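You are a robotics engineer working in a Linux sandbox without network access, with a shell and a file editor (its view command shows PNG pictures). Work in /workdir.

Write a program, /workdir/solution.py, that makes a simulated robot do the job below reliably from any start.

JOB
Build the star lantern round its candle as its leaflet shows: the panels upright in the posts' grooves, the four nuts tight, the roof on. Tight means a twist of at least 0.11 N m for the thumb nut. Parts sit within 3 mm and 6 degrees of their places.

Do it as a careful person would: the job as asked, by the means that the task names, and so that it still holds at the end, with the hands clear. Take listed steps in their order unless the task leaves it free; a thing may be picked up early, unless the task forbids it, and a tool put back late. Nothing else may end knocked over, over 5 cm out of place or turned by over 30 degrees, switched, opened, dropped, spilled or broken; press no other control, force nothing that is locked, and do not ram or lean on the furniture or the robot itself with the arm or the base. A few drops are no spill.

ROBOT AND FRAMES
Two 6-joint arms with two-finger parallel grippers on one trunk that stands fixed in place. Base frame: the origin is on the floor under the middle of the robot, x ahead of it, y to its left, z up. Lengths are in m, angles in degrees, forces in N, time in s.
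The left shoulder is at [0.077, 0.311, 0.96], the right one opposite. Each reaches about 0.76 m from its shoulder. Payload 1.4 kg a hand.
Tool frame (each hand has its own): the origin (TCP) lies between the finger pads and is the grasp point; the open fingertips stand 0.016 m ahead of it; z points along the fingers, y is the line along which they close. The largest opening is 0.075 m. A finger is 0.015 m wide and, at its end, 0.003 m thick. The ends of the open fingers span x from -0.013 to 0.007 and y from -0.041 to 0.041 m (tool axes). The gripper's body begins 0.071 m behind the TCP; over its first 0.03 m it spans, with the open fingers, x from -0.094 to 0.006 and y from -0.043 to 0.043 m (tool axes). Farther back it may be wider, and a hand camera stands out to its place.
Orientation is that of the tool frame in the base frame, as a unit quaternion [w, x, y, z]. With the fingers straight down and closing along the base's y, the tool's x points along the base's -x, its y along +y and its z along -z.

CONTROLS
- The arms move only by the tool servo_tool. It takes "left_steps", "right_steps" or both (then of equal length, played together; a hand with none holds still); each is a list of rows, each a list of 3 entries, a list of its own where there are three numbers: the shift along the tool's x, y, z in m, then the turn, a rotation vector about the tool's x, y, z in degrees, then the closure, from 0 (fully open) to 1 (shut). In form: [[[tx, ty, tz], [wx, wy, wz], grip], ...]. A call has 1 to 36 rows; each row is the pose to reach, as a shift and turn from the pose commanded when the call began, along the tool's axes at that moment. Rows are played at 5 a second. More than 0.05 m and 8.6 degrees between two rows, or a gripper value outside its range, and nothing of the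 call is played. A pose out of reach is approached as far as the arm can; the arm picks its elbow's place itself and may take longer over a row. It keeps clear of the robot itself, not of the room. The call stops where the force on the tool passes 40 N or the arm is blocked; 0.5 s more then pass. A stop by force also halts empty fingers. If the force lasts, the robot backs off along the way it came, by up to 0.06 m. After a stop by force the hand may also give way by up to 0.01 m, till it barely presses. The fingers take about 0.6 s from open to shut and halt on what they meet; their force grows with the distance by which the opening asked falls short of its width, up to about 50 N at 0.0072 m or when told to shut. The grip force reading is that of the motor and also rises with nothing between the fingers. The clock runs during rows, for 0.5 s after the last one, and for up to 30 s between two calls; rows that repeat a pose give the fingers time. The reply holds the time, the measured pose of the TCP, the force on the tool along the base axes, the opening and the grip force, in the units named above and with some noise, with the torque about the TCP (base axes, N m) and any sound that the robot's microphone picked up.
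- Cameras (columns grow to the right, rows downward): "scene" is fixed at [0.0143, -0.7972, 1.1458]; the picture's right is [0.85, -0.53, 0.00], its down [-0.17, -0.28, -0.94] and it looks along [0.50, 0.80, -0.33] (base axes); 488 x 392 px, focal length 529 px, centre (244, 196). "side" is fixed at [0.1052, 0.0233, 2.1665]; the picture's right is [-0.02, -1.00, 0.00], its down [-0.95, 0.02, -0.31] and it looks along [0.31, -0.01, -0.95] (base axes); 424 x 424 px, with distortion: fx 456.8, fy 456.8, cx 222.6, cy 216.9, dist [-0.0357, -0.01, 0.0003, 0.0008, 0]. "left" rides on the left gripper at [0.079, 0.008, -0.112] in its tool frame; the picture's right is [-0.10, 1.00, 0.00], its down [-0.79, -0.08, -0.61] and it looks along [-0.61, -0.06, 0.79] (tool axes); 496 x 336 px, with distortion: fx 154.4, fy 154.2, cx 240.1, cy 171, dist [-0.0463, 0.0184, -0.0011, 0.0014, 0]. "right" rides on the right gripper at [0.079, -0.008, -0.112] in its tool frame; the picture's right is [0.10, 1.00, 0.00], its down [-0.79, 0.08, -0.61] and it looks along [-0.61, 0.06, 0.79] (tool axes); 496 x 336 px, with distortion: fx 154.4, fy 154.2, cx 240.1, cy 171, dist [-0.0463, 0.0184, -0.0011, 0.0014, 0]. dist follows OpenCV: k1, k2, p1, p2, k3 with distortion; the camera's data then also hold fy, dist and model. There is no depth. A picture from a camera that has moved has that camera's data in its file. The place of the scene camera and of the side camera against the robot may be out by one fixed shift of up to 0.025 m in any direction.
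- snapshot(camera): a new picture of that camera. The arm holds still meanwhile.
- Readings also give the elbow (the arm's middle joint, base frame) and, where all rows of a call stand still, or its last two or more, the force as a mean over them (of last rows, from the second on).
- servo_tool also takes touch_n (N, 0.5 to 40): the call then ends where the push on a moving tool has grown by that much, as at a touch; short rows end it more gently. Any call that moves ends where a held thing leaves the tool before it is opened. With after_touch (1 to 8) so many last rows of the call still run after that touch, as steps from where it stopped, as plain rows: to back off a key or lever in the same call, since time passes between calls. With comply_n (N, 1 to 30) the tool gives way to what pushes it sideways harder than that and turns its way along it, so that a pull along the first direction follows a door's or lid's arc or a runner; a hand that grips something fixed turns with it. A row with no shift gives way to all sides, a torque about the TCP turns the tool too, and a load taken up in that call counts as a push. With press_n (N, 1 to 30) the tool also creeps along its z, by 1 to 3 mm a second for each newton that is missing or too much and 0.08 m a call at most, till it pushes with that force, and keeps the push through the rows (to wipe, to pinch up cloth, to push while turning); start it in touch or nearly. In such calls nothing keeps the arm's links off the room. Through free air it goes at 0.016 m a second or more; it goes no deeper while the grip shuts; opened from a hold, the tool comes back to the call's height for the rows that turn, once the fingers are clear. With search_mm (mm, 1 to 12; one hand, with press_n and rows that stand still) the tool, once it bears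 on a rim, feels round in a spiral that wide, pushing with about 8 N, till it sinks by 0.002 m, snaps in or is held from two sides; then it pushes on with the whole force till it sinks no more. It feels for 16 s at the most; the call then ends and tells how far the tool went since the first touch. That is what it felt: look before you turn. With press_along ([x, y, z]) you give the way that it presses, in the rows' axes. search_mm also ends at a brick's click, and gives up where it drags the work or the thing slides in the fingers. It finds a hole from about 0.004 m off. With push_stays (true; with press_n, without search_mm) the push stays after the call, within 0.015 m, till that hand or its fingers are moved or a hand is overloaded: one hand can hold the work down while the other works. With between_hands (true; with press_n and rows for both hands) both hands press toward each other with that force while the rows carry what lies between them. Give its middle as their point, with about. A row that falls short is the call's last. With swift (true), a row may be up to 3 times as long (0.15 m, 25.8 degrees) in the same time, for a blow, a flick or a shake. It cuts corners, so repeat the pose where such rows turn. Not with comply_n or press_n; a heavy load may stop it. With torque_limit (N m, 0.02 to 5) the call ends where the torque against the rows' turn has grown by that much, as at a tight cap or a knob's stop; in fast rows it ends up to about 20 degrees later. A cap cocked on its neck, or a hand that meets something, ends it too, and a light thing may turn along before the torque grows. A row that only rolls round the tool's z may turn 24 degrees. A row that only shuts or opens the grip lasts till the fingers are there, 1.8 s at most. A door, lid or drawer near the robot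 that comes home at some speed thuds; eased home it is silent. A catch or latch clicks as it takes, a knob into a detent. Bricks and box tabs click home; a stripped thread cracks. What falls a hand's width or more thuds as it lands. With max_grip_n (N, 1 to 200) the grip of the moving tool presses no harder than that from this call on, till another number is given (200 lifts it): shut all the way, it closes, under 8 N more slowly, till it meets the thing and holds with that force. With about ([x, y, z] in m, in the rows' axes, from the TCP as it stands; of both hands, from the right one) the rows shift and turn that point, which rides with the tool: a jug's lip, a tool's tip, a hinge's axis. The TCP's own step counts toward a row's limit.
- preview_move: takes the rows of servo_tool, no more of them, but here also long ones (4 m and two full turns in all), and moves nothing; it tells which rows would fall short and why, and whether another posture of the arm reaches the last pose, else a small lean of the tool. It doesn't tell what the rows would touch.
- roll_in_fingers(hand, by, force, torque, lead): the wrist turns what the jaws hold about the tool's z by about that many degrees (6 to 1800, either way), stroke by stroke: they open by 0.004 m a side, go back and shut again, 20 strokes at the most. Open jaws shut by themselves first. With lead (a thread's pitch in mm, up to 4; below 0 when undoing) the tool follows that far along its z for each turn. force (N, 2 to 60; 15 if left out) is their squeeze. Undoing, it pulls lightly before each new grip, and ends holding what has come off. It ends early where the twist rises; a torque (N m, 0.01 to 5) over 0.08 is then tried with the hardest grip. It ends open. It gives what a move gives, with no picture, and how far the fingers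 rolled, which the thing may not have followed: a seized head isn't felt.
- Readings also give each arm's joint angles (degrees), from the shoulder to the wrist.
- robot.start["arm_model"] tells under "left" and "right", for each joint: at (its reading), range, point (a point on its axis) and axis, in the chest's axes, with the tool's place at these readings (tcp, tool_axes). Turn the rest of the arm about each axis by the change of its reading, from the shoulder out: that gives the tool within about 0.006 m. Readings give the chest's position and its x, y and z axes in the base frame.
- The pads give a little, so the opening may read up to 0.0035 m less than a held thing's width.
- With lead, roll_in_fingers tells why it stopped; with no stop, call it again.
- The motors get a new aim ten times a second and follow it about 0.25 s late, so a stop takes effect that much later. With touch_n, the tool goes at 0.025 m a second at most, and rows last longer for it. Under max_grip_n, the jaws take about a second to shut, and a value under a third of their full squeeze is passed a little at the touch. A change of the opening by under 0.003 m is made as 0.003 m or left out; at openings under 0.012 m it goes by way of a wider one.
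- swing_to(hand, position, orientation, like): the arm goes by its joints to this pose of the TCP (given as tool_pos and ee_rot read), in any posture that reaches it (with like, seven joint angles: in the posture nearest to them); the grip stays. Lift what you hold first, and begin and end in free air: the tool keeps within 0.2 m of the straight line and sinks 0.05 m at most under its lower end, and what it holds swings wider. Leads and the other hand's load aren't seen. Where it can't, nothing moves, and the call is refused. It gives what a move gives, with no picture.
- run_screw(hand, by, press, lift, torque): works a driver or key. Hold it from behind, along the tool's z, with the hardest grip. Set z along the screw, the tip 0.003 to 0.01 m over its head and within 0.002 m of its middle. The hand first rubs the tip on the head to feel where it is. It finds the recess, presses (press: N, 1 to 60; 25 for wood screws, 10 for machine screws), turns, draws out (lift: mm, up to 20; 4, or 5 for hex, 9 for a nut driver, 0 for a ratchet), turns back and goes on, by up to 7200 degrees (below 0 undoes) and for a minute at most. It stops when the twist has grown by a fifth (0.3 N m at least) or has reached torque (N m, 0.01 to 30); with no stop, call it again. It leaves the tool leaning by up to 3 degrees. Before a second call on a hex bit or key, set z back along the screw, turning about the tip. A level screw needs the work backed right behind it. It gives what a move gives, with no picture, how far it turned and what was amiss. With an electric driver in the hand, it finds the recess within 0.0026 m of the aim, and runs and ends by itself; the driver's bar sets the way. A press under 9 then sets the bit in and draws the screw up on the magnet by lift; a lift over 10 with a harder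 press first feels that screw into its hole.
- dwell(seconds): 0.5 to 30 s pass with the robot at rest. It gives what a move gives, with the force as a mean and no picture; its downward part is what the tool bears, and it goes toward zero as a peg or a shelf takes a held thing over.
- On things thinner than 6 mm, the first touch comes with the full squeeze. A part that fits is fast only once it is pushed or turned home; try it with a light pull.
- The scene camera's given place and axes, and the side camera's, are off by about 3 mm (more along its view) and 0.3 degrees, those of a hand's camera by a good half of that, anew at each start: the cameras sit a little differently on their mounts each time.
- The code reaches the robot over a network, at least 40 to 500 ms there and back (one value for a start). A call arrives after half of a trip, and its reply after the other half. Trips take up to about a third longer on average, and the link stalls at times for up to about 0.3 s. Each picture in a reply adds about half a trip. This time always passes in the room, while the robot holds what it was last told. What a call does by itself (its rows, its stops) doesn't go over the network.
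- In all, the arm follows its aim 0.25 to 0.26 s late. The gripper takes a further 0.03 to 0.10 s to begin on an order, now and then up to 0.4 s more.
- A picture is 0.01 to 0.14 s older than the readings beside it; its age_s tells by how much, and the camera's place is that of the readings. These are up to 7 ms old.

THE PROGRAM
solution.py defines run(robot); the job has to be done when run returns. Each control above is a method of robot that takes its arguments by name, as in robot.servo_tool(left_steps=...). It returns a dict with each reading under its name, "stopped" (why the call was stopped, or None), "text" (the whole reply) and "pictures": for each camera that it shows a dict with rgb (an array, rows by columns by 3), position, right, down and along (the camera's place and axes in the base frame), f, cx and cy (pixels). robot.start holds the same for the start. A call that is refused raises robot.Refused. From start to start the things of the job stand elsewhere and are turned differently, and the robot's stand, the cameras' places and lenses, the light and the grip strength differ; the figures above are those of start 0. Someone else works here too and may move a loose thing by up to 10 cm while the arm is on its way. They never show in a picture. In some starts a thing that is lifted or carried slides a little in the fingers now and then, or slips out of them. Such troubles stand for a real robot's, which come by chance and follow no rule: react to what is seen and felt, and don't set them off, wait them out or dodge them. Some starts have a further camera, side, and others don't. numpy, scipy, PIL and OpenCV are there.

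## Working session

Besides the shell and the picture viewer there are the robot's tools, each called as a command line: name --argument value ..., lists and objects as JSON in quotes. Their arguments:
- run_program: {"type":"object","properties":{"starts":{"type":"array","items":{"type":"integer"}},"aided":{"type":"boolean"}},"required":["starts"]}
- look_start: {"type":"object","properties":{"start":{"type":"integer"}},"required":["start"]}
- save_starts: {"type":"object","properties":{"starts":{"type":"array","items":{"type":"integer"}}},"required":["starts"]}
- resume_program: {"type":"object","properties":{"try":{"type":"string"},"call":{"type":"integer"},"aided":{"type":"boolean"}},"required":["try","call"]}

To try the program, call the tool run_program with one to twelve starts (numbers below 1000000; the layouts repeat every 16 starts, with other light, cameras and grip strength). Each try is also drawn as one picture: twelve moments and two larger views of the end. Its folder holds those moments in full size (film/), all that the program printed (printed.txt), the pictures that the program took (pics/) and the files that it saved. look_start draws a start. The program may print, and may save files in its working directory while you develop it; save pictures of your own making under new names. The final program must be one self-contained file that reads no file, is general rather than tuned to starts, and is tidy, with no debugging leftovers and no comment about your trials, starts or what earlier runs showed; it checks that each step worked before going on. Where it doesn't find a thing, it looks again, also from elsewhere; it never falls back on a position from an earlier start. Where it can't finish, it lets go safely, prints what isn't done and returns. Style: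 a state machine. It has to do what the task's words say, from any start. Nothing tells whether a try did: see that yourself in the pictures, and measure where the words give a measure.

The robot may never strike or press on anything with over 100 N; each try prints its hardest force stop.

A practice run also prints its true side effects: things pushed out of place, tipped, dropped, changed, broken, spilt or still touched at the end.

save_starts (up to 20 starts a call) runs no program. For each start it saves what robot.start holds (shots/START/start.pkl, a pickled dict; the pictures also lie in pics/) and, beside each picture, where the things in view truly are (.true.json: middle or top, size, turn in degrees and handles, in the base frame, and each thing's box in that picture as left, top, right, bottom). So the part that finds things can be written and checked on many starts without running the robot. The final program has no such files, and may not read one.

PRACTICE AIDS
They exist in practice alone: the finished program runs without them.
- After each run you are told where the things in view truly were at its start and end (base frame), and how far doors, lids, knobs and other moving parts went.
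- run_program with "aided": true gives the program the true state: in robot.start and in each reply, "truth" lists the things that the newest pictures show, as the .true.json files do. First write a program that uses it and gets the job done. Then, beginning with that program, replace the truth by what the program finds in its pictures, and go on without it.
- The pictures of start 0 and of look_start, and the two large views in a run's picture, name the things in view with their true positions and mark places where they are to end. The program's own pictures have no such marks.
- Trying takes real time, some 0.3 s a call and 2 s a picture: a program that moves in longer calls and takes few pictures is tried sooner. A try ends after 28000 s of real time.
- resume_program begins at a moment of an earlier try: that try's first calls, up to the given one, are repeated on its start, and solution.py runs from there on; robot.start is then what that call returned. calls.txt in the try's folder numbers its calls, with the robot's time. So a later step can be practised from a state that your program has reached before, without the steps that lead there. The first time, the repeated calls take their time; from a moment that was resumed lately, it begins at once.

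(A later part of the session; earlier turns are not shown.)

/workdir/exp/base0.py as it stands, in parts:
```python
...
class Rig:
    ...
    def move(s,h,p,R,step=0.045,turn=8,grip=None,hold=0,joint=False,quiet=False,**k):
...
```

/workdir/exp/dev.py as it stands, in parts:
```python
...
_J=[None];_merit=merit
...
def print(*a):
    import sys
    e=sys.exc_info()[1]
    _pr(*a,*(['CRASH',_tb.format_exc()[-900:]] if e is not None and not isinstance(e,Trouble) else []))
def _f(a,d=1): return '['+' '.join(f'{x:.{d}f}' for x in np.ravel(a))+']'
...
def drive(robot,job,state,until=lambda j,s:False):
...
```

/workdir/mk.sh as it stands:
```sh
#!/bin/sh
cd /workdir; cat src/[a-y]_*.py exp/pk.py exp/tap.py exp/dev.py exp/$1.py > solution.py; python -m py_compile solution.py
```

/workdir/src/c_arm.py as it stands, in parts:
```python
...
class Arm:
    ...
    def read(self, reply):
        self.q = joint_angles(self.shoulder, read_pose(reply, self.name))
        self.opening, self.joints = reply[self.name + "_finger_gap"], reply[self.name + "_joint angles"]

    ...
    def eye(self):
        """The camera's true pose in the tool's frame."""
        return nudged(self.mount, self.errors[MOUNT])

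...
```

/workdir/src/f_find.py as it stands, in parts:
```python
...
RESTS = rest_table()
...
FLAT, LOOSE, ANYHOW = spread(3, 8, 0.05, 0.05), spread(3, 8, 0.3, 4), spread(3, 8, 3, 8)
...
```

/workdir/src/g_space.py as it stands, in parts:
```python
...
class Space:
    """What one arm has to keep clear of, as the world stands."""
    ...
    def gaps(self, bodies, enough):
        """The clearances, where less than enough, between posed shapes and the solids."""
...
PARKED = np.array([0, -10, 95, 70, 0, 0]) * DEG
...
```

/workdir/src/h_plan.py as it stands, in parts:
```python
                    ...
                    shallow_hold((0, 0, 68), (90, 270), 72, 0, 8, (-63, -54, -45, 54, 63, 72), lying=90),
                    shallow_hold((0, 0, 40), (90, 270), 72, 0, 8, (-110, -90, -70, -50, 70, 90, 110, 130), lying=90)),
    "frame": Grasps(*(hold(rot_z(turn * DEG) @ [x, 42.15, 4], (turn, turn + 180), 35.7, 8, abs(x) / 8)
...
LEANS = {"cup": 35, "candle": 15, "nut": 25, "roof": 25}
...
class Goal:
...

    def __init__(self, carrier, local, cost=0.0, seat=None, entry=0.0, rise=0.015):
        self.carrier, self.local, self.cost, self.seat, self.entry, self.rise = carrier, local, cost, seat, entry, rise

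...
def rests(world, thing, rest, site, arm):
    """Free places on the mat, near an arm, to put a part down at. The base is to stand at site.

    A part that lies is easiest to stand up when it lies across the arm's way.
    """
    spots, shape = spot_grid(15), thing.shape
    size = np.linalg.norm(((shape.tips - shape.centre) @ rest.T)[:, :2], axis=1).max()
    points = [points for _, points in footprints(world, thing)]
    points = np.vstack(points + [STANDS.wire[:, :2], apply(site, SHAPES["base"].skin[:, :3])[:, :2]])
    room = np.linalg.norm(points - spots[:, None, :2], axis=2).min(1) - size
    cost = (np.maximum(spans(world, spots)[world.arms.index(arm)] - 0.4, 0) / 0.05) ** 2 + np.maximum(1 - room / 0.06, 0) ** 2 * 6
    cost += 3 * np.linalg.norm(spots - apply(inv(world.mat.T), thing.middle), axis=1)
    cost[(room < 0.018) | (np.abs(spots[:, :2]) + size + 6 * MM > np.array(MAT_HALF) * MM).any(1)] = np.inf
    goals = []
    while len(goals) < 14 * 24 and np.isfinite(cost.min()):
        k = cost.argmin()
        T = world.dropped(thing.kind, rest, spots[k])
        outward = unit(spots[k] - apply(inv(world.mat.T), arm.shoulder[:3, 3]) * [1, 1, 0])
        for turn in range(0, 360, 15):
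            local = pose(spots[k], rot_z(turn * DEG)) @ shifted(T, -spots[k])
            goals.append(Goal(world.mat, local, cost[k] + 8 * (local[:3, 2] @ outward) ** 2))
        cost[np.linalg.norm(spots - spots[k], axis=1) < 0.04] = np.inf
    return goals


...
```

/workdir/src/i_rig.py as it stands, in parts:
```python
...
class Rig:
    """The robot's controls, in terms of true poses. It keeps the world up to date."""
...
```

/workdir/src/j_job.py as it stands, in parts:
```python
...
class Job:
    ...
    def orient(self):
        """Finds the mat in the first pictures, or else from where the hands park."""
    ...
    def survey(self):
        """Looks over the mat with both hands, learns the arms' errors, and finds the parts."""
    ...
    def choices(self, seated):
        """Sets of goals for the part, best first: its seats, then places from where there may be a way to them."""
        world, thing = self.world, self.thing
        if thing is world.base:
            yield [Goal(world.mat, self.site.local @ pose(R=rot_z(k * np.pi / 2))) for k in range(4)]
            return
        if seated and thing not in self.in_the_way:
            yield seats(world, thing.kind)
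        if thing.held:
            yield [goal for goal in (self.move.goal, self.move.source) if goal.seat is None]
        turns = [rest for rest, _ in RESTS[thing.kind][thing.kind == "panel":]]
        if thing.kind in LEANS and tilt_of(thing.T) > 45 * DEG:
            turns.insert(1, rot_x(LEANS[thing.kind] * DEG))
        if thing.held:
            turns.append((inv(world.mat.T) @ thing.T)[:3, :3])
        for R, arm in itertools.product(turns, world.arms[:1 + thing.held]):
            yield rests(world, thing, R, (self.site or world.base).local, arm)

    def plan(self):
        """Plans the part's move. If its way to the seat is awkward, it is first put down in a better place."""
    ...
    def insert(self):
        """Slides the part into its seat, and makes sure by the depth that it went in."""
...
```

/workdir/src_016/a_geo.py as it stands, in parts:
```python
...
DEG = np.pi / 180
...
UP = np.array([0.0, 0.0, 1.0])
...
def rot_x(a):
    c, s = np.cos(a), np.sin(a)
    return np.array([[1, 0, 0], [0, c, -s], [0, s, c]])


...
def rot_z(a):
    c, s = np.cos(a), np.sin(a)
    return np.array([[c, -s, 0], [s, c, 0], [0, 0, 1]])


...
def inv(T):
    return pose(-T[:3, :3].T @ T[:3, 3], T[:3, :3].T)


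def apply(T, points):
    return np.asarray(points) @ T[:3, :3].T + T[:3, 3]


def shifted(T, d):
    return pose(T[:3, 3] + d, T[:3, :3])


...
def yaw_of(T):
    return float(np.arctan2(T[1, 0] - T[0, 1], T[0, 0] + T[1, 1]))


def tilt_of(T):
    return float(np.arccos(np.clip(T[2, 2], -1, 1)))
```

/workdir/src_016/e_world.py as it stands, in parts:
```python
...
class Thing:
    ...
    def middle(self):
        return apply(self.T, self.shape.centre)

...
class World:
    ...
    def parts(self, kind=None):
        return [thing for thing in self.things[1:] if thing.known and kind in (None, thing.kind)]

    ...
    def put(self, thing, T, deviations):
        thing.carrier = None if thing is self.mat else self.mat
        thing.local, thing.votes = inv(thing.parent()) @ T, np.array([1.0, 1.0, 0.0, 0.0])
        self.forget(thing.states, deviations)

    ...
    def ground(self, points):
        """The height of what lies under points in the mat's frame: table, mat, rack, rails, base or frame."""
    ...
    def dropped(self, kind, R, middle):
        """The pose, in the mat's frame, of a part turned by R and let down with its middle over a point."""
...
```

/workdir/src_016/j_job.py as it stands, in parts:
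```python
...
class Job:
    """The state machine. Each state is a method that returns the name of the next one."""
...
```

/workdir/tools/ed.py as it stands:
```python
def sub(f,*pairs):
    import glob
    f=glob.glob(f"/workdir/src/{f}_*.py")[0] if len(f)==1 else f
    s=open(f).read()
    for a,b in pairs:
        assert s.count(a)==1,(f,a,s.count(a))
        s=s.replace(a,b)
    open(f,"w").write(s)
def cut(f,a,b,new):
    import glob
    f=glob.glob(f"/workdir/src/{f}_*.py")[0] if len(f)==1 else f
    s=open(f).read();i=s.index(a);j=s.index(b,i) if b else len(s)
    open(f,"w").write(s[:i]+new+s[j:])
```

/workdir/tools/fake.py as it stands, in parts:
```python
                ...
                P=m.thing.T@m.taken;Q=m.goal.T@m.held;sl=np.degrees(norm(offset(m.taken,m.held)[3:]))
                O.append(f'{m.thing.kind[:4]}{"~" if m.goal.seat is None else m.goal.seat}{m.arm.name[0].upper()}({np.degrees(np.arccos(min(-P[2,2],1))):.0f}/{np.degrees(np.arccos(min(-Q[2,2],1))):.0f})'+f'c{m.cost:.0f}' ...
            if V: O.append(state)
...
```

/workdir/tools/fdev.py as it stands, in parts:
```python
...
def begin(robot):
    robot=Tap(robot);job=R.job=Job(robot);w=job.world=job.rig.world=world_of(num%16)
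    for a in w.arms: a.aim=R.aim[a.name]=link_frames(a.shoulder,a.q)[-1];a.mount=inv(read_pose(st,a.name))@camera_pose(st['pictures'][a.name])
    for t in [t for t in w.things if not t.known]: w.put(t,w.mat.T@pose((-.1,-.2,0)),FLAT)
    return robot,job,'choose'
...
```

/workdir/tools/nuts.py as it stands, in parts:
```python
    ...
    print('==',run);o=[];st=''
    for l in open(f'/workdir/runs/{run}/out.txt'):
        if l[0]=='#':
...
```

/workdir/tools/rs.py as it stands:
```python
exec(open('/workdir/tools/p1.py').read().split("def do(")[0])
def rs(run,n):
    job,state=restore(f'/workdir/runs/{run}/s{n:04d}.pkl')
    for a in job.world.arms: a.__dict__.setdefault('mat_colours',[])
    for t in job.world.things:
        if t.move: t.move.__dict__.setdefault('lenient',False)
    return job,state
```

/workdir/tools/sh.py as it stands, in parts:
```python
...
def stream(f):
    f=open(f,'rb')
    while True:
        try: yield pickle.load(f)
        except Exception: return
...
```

```bash
cd /workdir; export OMP_NUM_THREADS=1 OPENBLAS_NUM_THREADS=1; cat > tools/ly.py <<'E'
# ly.py kind layout n : a part lies at random on the mat when its turn comes; chain of plans till it is seated (kinematic)
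exec(open('/workdir/tools/rs.py').read())
kind,run,N=sys.argv[1],sys.argv[2],int(sys.argv[3]);which=int(sys.argv[4]) if len(sys.argv)>4 else 0;ri=int(os.environ.get('REST',1))
n=[int(l.split()[0][1:]) for l in open(f'/workdir/runs/{run}/out.txt') if l[0]=='#' and f' take {kind} ' in l and 'seat=None' not in l][which]
rng=np.random.default_rng(1);ok=0
for i in range(N):
    job,st=rs(run,n);w=job.world;t=job.thing;t0=time.time();t.plans=1;t.shunned=[]
    src=apply(inv(w.mat.T),t.middle)[:2];dst=w.base.local[:2,3]
    for a in w.arms: a.q=PARKED.copy()
    for _ in range(999):
        u=rng.uniform(0,1);p=src+u*(dst-src)+rng.normal(0,.04,2)
        T=w.dropped(kind,rot_z(rng.uniform(0,6.3))@RESTS[kind][ri][0],p);P=apply(T,t.shape.tips)
        if w.ground(apply(T,t.shape.wire)).max()<=0 and abs(P[:,2].min())<.001 and Space(w,w.arms[0],[t],alone=True).gaps([(t.shape,w.mat.T@shifted(T,UP*.003))],.005).min()>.002: break
    w.put(t,w.mat.T@T,FLAT);o=[f'{t.middle[:2].round(2)} y{np.degrees(yaw_of(t.T)):.0f}']
    for k in range(5):
        try: s=job.plan()
        except Trouble as e: o.append('NOWAY');continue
        m=job.move;P=t.T@m.taken;Q=m.goal.T@m.held
        o.append(f'{m.arm.name[0].upper()}{"~" if m.goal.seat is None else m.goal.seat}({np.degrees(np.arccos(min(-P[2,2],1))):.0f}/{np.degrees(np.arccos(min(-Q[2,2],1))):.0f})c{m.cost:.0f}{"l"*m.lenient}'+(f'E{m.stop*1e3:.0f}' if m.stop else '')+(f't{np.degrees(tilt_of(m.goal.T)):.0f}' if m.goal.seat is None else ''))
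        if m.goal.seat is not None: ok+=1;break
        G=m.goal.T
        if 1*DEG<tilt_of(G)<45*DEG: G=w.mat.T@w.dropped(kind,np.eye(3),apply(inv(w.mat.T)@G,t.shape.centre))
        w.put(t,G,FLAT)
    print(*o,f'{time.time()-t0:.0f}s',flush=True)
print(kind,run,ok,'of',N)
E
(timeout 500 python tools/ly.py panel 016_start53 6 0 > /tmp/f0.txt 2>&1 & timeout 500 python tools/ly.py panel 016_start53 6 3 > /tmp/f1.txt 2>&1; wait; cat /tmp/f0.txt /tmp/f1.txt)
```

```text
[0.47 0.26] y-166 L1(27/63)c14E39 0s
[0.42 0.25] y-6 L2(20/70)c16E61 0s
[0.51 0.22] y14 L~(0/0)c17t90 L1(36/54)c14E38 1s
[0.39 0.27] y-129 L2(45/45)c14E30 0s
[0.49 0.28] y-60 L2(45/45)c15E30 0s
[0.48 0.26] y-148 L2(45/45)c14E30 0s
panel 016_start53 6 of 6
[0.56 0.27] y-19 L~(0/0)c16t90 L0(36/54)c15E38 1s
[0.59 0.3 ] y147 L~(20/20)c17t90 L0(36/54)c15E38 0s
[0.53 0.25] y-167 L0(45/45)c14E30 0s
[0.56 0.3 ] y163 L~(0/0)c16t90 L0(36/54)c15E38 1s
[0.46 0.25] y-7 L~(0/0)c16t90 L0(36/54)c15E38 1s
[0.55 0.21] y13 L~(0/0)c16t90 L0(27/63)c15E39 1s
panel 016_start53 6 of 6
```

```bash
cd /workdir; export OMP_NUM_THREADS=1 OPENBLAS_NUM_THREADS=1; sed -i 's/shallow_hold((0, 0, 40), (90, 270), 72, 0, 8,/shallow_hold((0, 0, 40), (90, 270), 72, 0, 12,/' src/h_plan.py; ( (timeout 250 python tools/ly.py post 016_start53 6 2; timeout 100 python tools/ly.py candle 016_start53 4 0; REST=0 timeout 100 python tools/ly.py frame 016_start53 4 0; REST=1 timeout 100 python tools/ly.py roof 016_start53 3 0 ) > /tmp/f0.txt 2>&1 & (timeout 200 python tools/ly.py nut 016_start53 6 1; REST=2 timeout 200 python tools/ly.py nut 016_start53 3 1;  REST=1 timeout 100 python tools/ly.py cup 016_start53 2 0; REST=2 timeout 100 python tools/ly.py cup 016_start53 2 0) > /tmp/f1.txt 2>&1; wait; cat /tmp/f0.txt /tmp/f1.txt)
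```

```text
[0.44 0.27] y-18 L~(18/72)c9t0 L0(0/0)c1 2s
[0.42 0.24] y-166 L1(30/60)c7 0s
[0.4  0.28] y164 L1(30/60)c7 0s
[0.4  0.32] y95 L~(18/72)c8t0 L0(0/0)c1 1s
[0.4  0.24] y-6 L~(12/78)c12t0 L0(0/0)c1 1s
[0.42 0.43] y-135 L1(42/48)c7 0s
post 016_start53 6 of 6
[0.43 0.26] y-18 L~(26/51)c7t15 L0(0/4)c1 12s
[0.4  0.27] y147 L~(24/66)c7t0 L0(0/4)c1 3s
[0.41 0.24] y-166 L~(54/36)c5t0 L0(0/4)c1 6s
[0.38 0.27] y163 L~(37/54)c6t0 L0(0/4)c1 4s
candle 016_start53 4 of 4
[ 0.53 -0.01] y-19 L0(0/0)c6 1s
[ 0.51 -0.01] y-167 R0(20/20)c6 1s
[ 0.5  -0.02] y52 L0(0/0)c5 1s
[ 0.56 -0.03] y-178 R0(20/20)c6 1s
frame 016_start53 4 of 4
[ 0.43 -0.03] y-19 R~(53/47)c12lt25 L0(0/0)c0 14s
[ 0.4  -0.12] y147 L~(35/65)c10t25 L0(0/0)c0 3s
[ 0.41 -0.03] y-167 NOWAY NOWAY NOWAY NOWAY NOWAY 62s
roof 016_start53 2 of 3
[0.39 0.01] y147 L~(0/0)c5t90 L~(0/0)c5t90 R~(23/78)c12lt25 L3(0/0)c1l 52s
[0.37 0.01] y163 L~(0/0)c5t90 L~(0/0)c5t90 R~(23/78)c12lt25 L3(0/0)c1l 52s
[ 0.36 -0.02] y94 R3(12/78)c5 1s
[ 0.37 -0.05] y-59 L1(30/60)c6 2s
[0.36 0.04] y-70 L1(24/66)c6 2s
[ 0.38 -0.04] y-61 L1(30/60)c6 2s
nut 016_start53 6 of 6
[0.39 0.01] y-121 R~(0/0)c4t180 R~(0/0)c4t180 R~(0/0)c4lt180 R~(0/0)c4lt180 R~(0/0)c4lt180 27s
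[0.37 0.01] y-137 R~(0/0)c4t180 R~(0/0)c4t180 R~(0/0)c4lt180 R~(0/0)c4lt180 R~(0/0)c4lt180 43s
[ 0.36 -0.02] y-67 R~(0/0)c4t180 R~(0/0)c4t180 L~(12/78)c20lE5t90 L1(24/66)c6l 35s
nut 016_start53 1 of 3
[0.37 0.22] y-50 L~(0/0)c6t180 L~(0/0)c6t180 L~(0/0)c6lt180 L~(0/0)c6lt180 L~(0/0)c6lt180 26s
[0.39 0.21] y52 L~(0/0)c6t180 L~(0/0)c6t180 L~(0/0)c6lt180 L~(0/0)c6lt180 L~(0/0)c6lt180 30s
cup 016_start53 0 of 2
[0.43 0.21] y-18 L~(23/46)c6t35 L0(18/18)c1 13s
[0.37 0.22] y95 L~(27/72)c10t0 L0(18/18)c1 5s
cup 016_start53 2 of 2
```

```bash
cd /workdir; cat > /tmp/e.py <<'E'
exec(open('/workdir/tools/ed.py').read())
sub('h',("np.maximum(1 - room / 0.06, 0) ** 2 * 6","np.maximum(1 - room / (0.06 if rest[2, 2] > 0.99 else 0.13), 0) ** 2 * 6"))
sub('j',('''            turns.insert(1, rot_x(LEANS[thing.kind] * DEG))
''','''            turns.insert(1, rot_x(LEANS[thing.kind] * DEG))
        if thing.kind in LEANS and tilt_of(thing.T) > 150 * DEG:
            turns.insert(3, rot_x(110 * DEG))
'''))
E
python /tmp/e.py; ls runs/016_start50 | grep -v pkl; ls runs/016_start50/film; ls runs/*.png 2>/dev/null | tail -3
```

```text
calls.txt
film
film.png
out.txt
pics
printed.txt
solution.py
00_0s.png
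01_59s.png
02_150s.png
03_245s.png
04_394s.png
05_614s.png
06_951s.png
07_1177s.png
08_1455s.png
09_1808s.png
10_2233s.png
11_2743s.png
```

View /workdir/runs/016_start50/film.png

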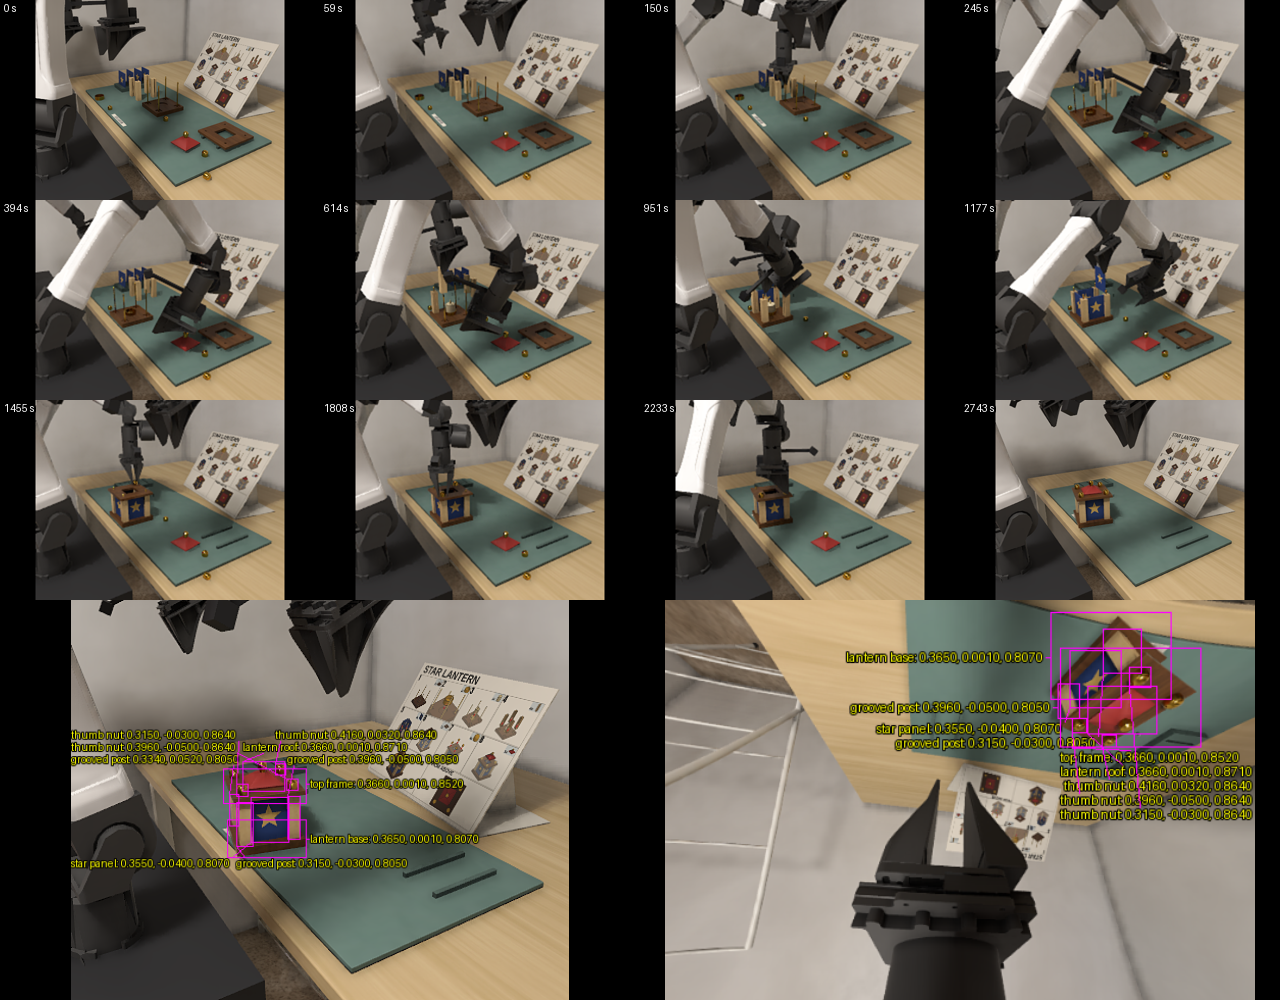

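```bash
cd /workdir; export OMP_NUM_THREADS=1 OPENBLAS_NUM_THREADS=1; cat > exp/r4.py <<'E'
# practice only: opens the fingers once in mid carry, to rehearse the recovery
_DROPS={70:[('panel',0,.25)],71:[('panel',1,.55)],76:[('panel',3,.75)],77:[('post',1,.5),('nut',1,.5)],68:[('post',3,.8),('roof',0,.5)],
        64:[('frame',0,.4),('nut',3,.9)],73:[('candle',0,.5),('panel',2,.4)],78:[('cup',0,.5),('frame',0,.8)]}.get(_START,[])
_play=Rig.play
def _play2(rig,arm,qs,**o):
    j=_J[0]
    if j.state=='carry' and arm is j.move.arm and arm.width and j.move.goal.seat is not None and len(qs)>4:
        for d in _DROPS:
            if d[0]==j.thing.kind and sum(t.done for t in j.world.parts(d[0]))>=d[1]:
                _DROPS.remove(d);k=max(int(len(qs)*d[2]),1);_play(rig,arm,qs[:k],**o);c,w=arm.closure,arm.width
                print('DROP',d,_f(j.thing.middle*1e3,0));arm.width=0.0;arm.closure=max(1-(w+.012)/.075,0);_play(rig,arm,[qs[k-1]]*2)
                arm.closure=c;_play(rig,arm,[qs[k-1]]*2);arm.width=w
                return _play(rig,arm,qs[k-1:k])
    return _play(rig,arm,qs,**o)
Rig.play=_play2
def run(robot):
    robot,job,state=begin(robot);t0=_time.time();drive(robot,job,state,lambda j,s:_time.time()-t0>12600)
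E
cat tools/fdev.py | head -20; (timeout 560 python tools/fake.py 0.02 0 3 5 7 > /tmp/f0.txt 2>&1 & timeout 560 python tools/fake.py 0.02 9 11 12 14 > /tmp/f1.txt 2>&1; wait; cat /tmp/f0.txt /tmp/f1.txt | sed -E 's/\{setback in /{/g; s/<[lr][0-9]+> //g; s/\([0-9]+\/[0-9]+\)c[0-9]+//g')
```

```text
# fdev.py rN start : dry run of the dev build on the fake robot
import sys,os
rn,num=sys.argv[1],int(sys.argv[2]);os.makedirs(f'/tmp/x_start{num}',exist_ok=True);os.chdir(f'/tmp/x_start{num}')
exec(open('/workdir/tools/fake.py').read().split("rate=float(")[0])
for _g in('tap','dev',rn): exec(compile(open(f'/workdir/exp/{_g}.py').read(),_g,'exec'))
st=pickle.load(open(f'/workdir/shots/{num%16}/start.pkl','rb'));R=Fake(st,0,0)
def begin(robot):
    robot=Tap(robot);job=R.job=Job(robot);w=job.world=job.rig.world=world_of(num%16)
    for a in w.arms: a.aim=R.aim[a.name]=link_frames(a.shoulder,a.q)[-1];a.mount=inv(read_pose(st,a.name))@camera_pose(st['pictures'][a.name])
    for t in [t for t in w.things if not t.known]: w.put(t,w.mat.T@pose((-.1,-.2,0)),FLAT)
    return robot,job,'choose'
Fake.state=property(lambda s:s.job.state);FV.T=np.eye(4)
run(R)
0 nut~L STOP {take: stop} nut~L STOP {lift: stop} >None nut~Ll base~R @415,124,-0 cup0L cand0L post0L STOP {insert: stop} >0 post1L STOP {lift: stop} >1 post3L post2L STOP {take: stop} post2L pane0L STOP {inspect: stop} pane3Ls3 pane2LE34 pane1LE35 fram0R STOP {inspect: stop} nut1R STOP {screw: stop} nut2R SLIP tilt90 {lift: slip} nut0R STOP {screw: stop} nut2R STOP STOP {tighten: stop} nut3Ll STOP {screw: stop} STOP STOP {screw: stop} STOP {inspect: stop} roof0R {the lantern is built} | t=2361 n=1066 cpu=67 mem=211
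3 cup~L base~L STOP {lift: stop} >None @367,67,1 cup0L cand0L post0L post1L post3L STOP {take: stop} post3L post2L pane0L STOP {inspect: stop} pane3L pane1L STOP {take: stop} pane1L pane2Ls6 fram0R STOP {take: stop} fram0R nut1R STOP {mount: stop} STOP {screw: stop} STOP {screw: stop} nut2R STOP {screw: stop} nut0R STOP {screw: stop} nut3R STOP {screw: stop} STOP STOP {screw: stop} STOP {screw: stop} STOP {tighten: stop} STOP {screw: stop} roof0R {the lantern is built} | t=2236 n=1027 cpu=41 mem=212
5 cup~L cand~L nut~L STOP {take: stop} STOP {inspect: stop} nut~L base~L STOP {take: stop} base~L @415,136,0 cup0L cand0L SLIP tilt0 {align: slip} cand0L STOP {align: stop} >0 post1L STOP {take: stop} post1L post2L post0L SLIP tilt90 {insert: slip} post3L STOP {take: stop} post0L post3L STOP {release: stop} pane1L pane3L pane0Ls6 STOP {take: stop} pane2LE35 SLIP tilt90 {insert: slip} pane2LE35 pane~L >None pane~Ll pane0LlE38 fram0R STOP {take: stop} fram0R nut0L STOP {release: stop} STOP {screw: stop} nut1L STOP STOP {tighten: stop} STOP {recover: stop} STOP {screw: stop} STOP {screw: stop} STOP {screw: stop} nut2R STOP {inspect: stop} nut3L STOP {release: stop} STOP {screw: stop} STOP {screw: stop} roof0L STOP {take: stop} roof0R {the lantern is built} | t=2733 n=1215 cpu=69 mem=217
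7 cand~L STOP {lift: stop} >None cand~L nut~L STOP {take: stop} STOP {search: stop} cand~Ll base~L @369,133,-1 cup0L cand0Ll post1L STOP {insert: stop} >1 SLIP tilt90 {insert: slip} post2L post1L post3L post~L post0Ll pane1L pane2L pane3Ls3 pane0LE35 fram0R nut1L nut3R STOP {screw: stop} nut0R STOP {screw: stop} nut2L STOP {carry: stop} >None nut2Ll STOP {insert: stop} >None nut2Ll STOP {screw: stop} roof0R {the lantern is built} | t=2473 n=1112 cpu=65 mem=218
9 base~L STOP {release: stop} @412,120,-1 cup0L cand0L post1L SLIP tilt90 {lift: slip} STOP {search: stop} post2L post1L STOP {release: stop} post0L post3L pane1L pane0Ls3 pane3LE34 pane2LE35 fram0R nut1L STOP {screw: stop} STOP {screw: stop} nut2R STOP {screw: stop} nut3R nut~R SLIP tilt180 {lift: slip} nut~R STOP {take: stop} nut~R nut~LlE5 SLIP tilt180 {put: slip} STOP {inspect: stop} nut~RlE5 nut~Rl nut0Ll STOP {screw: stop} STOP roof0R {the lantern is built} | t=2412 n=1094 cpu=209 mem=224
11 cup~L base~L @265,12,-0 cup0L cand0R STOP {take: stop} cand0R post0L SLIP tilt90 {lift: slip} post2L post3L post1L post0L pane3L pane2L pane1L STOP {release: stop} pane0L fram0R nut0L STOP {screw: stop} STOP {screw: stop} STOP {screw: stop} STOP {screw: stop} nut3L nut1R STOP {screw: stop} STOP STOP {screw: stop} nut2L STOP {screw: stop} STOP {screw: stop} STOP {inspect: stop} roof0R {the lantern is built} | t=2177 n=1000 cpu=51 mem=224
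12 base~R STOP {put: stop} >None @359,-7,1 cup0L cand0L post0L post1L post3L STOP {release: stop} post2L SLIP tilt90 {insert: slip} post~L STOP {release: stop} post2L pane0L STOP {take: stop} pane0L pane3L pane2L STOP {release: stop} pane1Ls6 fram0R nut0L STOP {release: stop} nut1R STOP {screw: stop} STOP {screw: stop} nut2R SLIP tilt180 {lift: slip} nut~R nut~L SLIP tilt180 {carry: slip} nut2R STOP {screw: stop} STOP {screw: stop} nut~LlE5 nut3Ll STOP {screw: stop} roof0R STOP {align: stop} >0 {the lantern is built} | t=2421 n=1107 cpu=140 mem=224
14 cand~L base~R @407,130,0 cup0L cand0L post2L SLIP tilt90 {align: slip} post2L post3L SLIP tilt90 {carry: slip} STOP {recover: stop} post1L post0L STOP {take: stop} post0L SLIP tilt0 {carry: slip} post3L STOP {take: stop} post3Ll STOP {align: stop} >3 STOP {align: stop} >3 post~L post0L STOP {inspect: stop} pane2L pane0L pane1Ls6 pane3LE35 fram0R nut3R STOP {release: stop} STOP {search: stop} nut0R STOP {screw: stop} nut2R STOP {take: stop} nut2R STOP {screw: stop} STOP {screw: stop} STOP {screw: stop} nut~R nut1L STOP {screw: stop} STOP {tighten: stop} roof0R SLIP tilt0 {lift: slip} roof0R {the lantern is built} | t=2602 n=1176 cpu=52 mem=224
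```

```bash
cd /workdir; export OMP_NUM_THREADS=1 OPENBLAS_NUM_THREADS=1; ./mk.sh r4 && timeout 400 python tools/fdev.py r4 77 2>&1 | tail -5; grep -E "DROP|CRASH|setback|built|not done|^end" /tmp/x_start77/out.txt | head; cat > /tmp/a.py <<'E'
# real perception path, offline: survey pictures of a logged run through the new View/Finder
exec(open('/workdir/tools/sh.py').read().split("if __name__")[0])
for run in ('016_start49','016_start58'):
    S=stream(f'/workdir/runs/{run}/log.pkl');st=next(S)
    class R:
        start=st;Refused=KeyError
        def __getattr__(s,name):
            def f(**k):
                e=next(S);assert e[0]==name,(e[0],name);return e[2]
            return f
    job=Job(R());t0=time.time();s=job.orient();s=job.survey();print(run,s,[t.kind for t in job.world.things if not t.known],time.time()-t0)
E
timeout 500 python /tmp/a.py 2>&1 | tail -5
```

```text
DROP ('post', 1, 0.5) [416 37 934]
setback in carry: the left hand is empty
DROP ('nut', 1, 0.5) [335 3 900]
setback in carry: the left hand is empty
the lantern is built
end 988 None
016_start49 choose [] 33.48316049575806
016_start58 choose [] 37.87544131278992
```

```bash
cd /workdir; cp -r src src_017
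tail -20 solution.py | head -5
```

```text
    if norm(d)>1e-6 or (dev is not SLIDE and r.edges<.3): print(f'   follow {thing.kind} {_f(d)} m{_f(r,2)}')
    return r
World.follow=_follow
# practice only: opens the fingers once in mid carry, to rehearse the recovery
_DROPS={70:[('panel',0,.25)],71:[('panel',1,.55)],76:[('panel',3,.75)],77:[('post',1,.5),('nut',1,.5)],68:[('post',3,.8),('roof',0,.5)],
```

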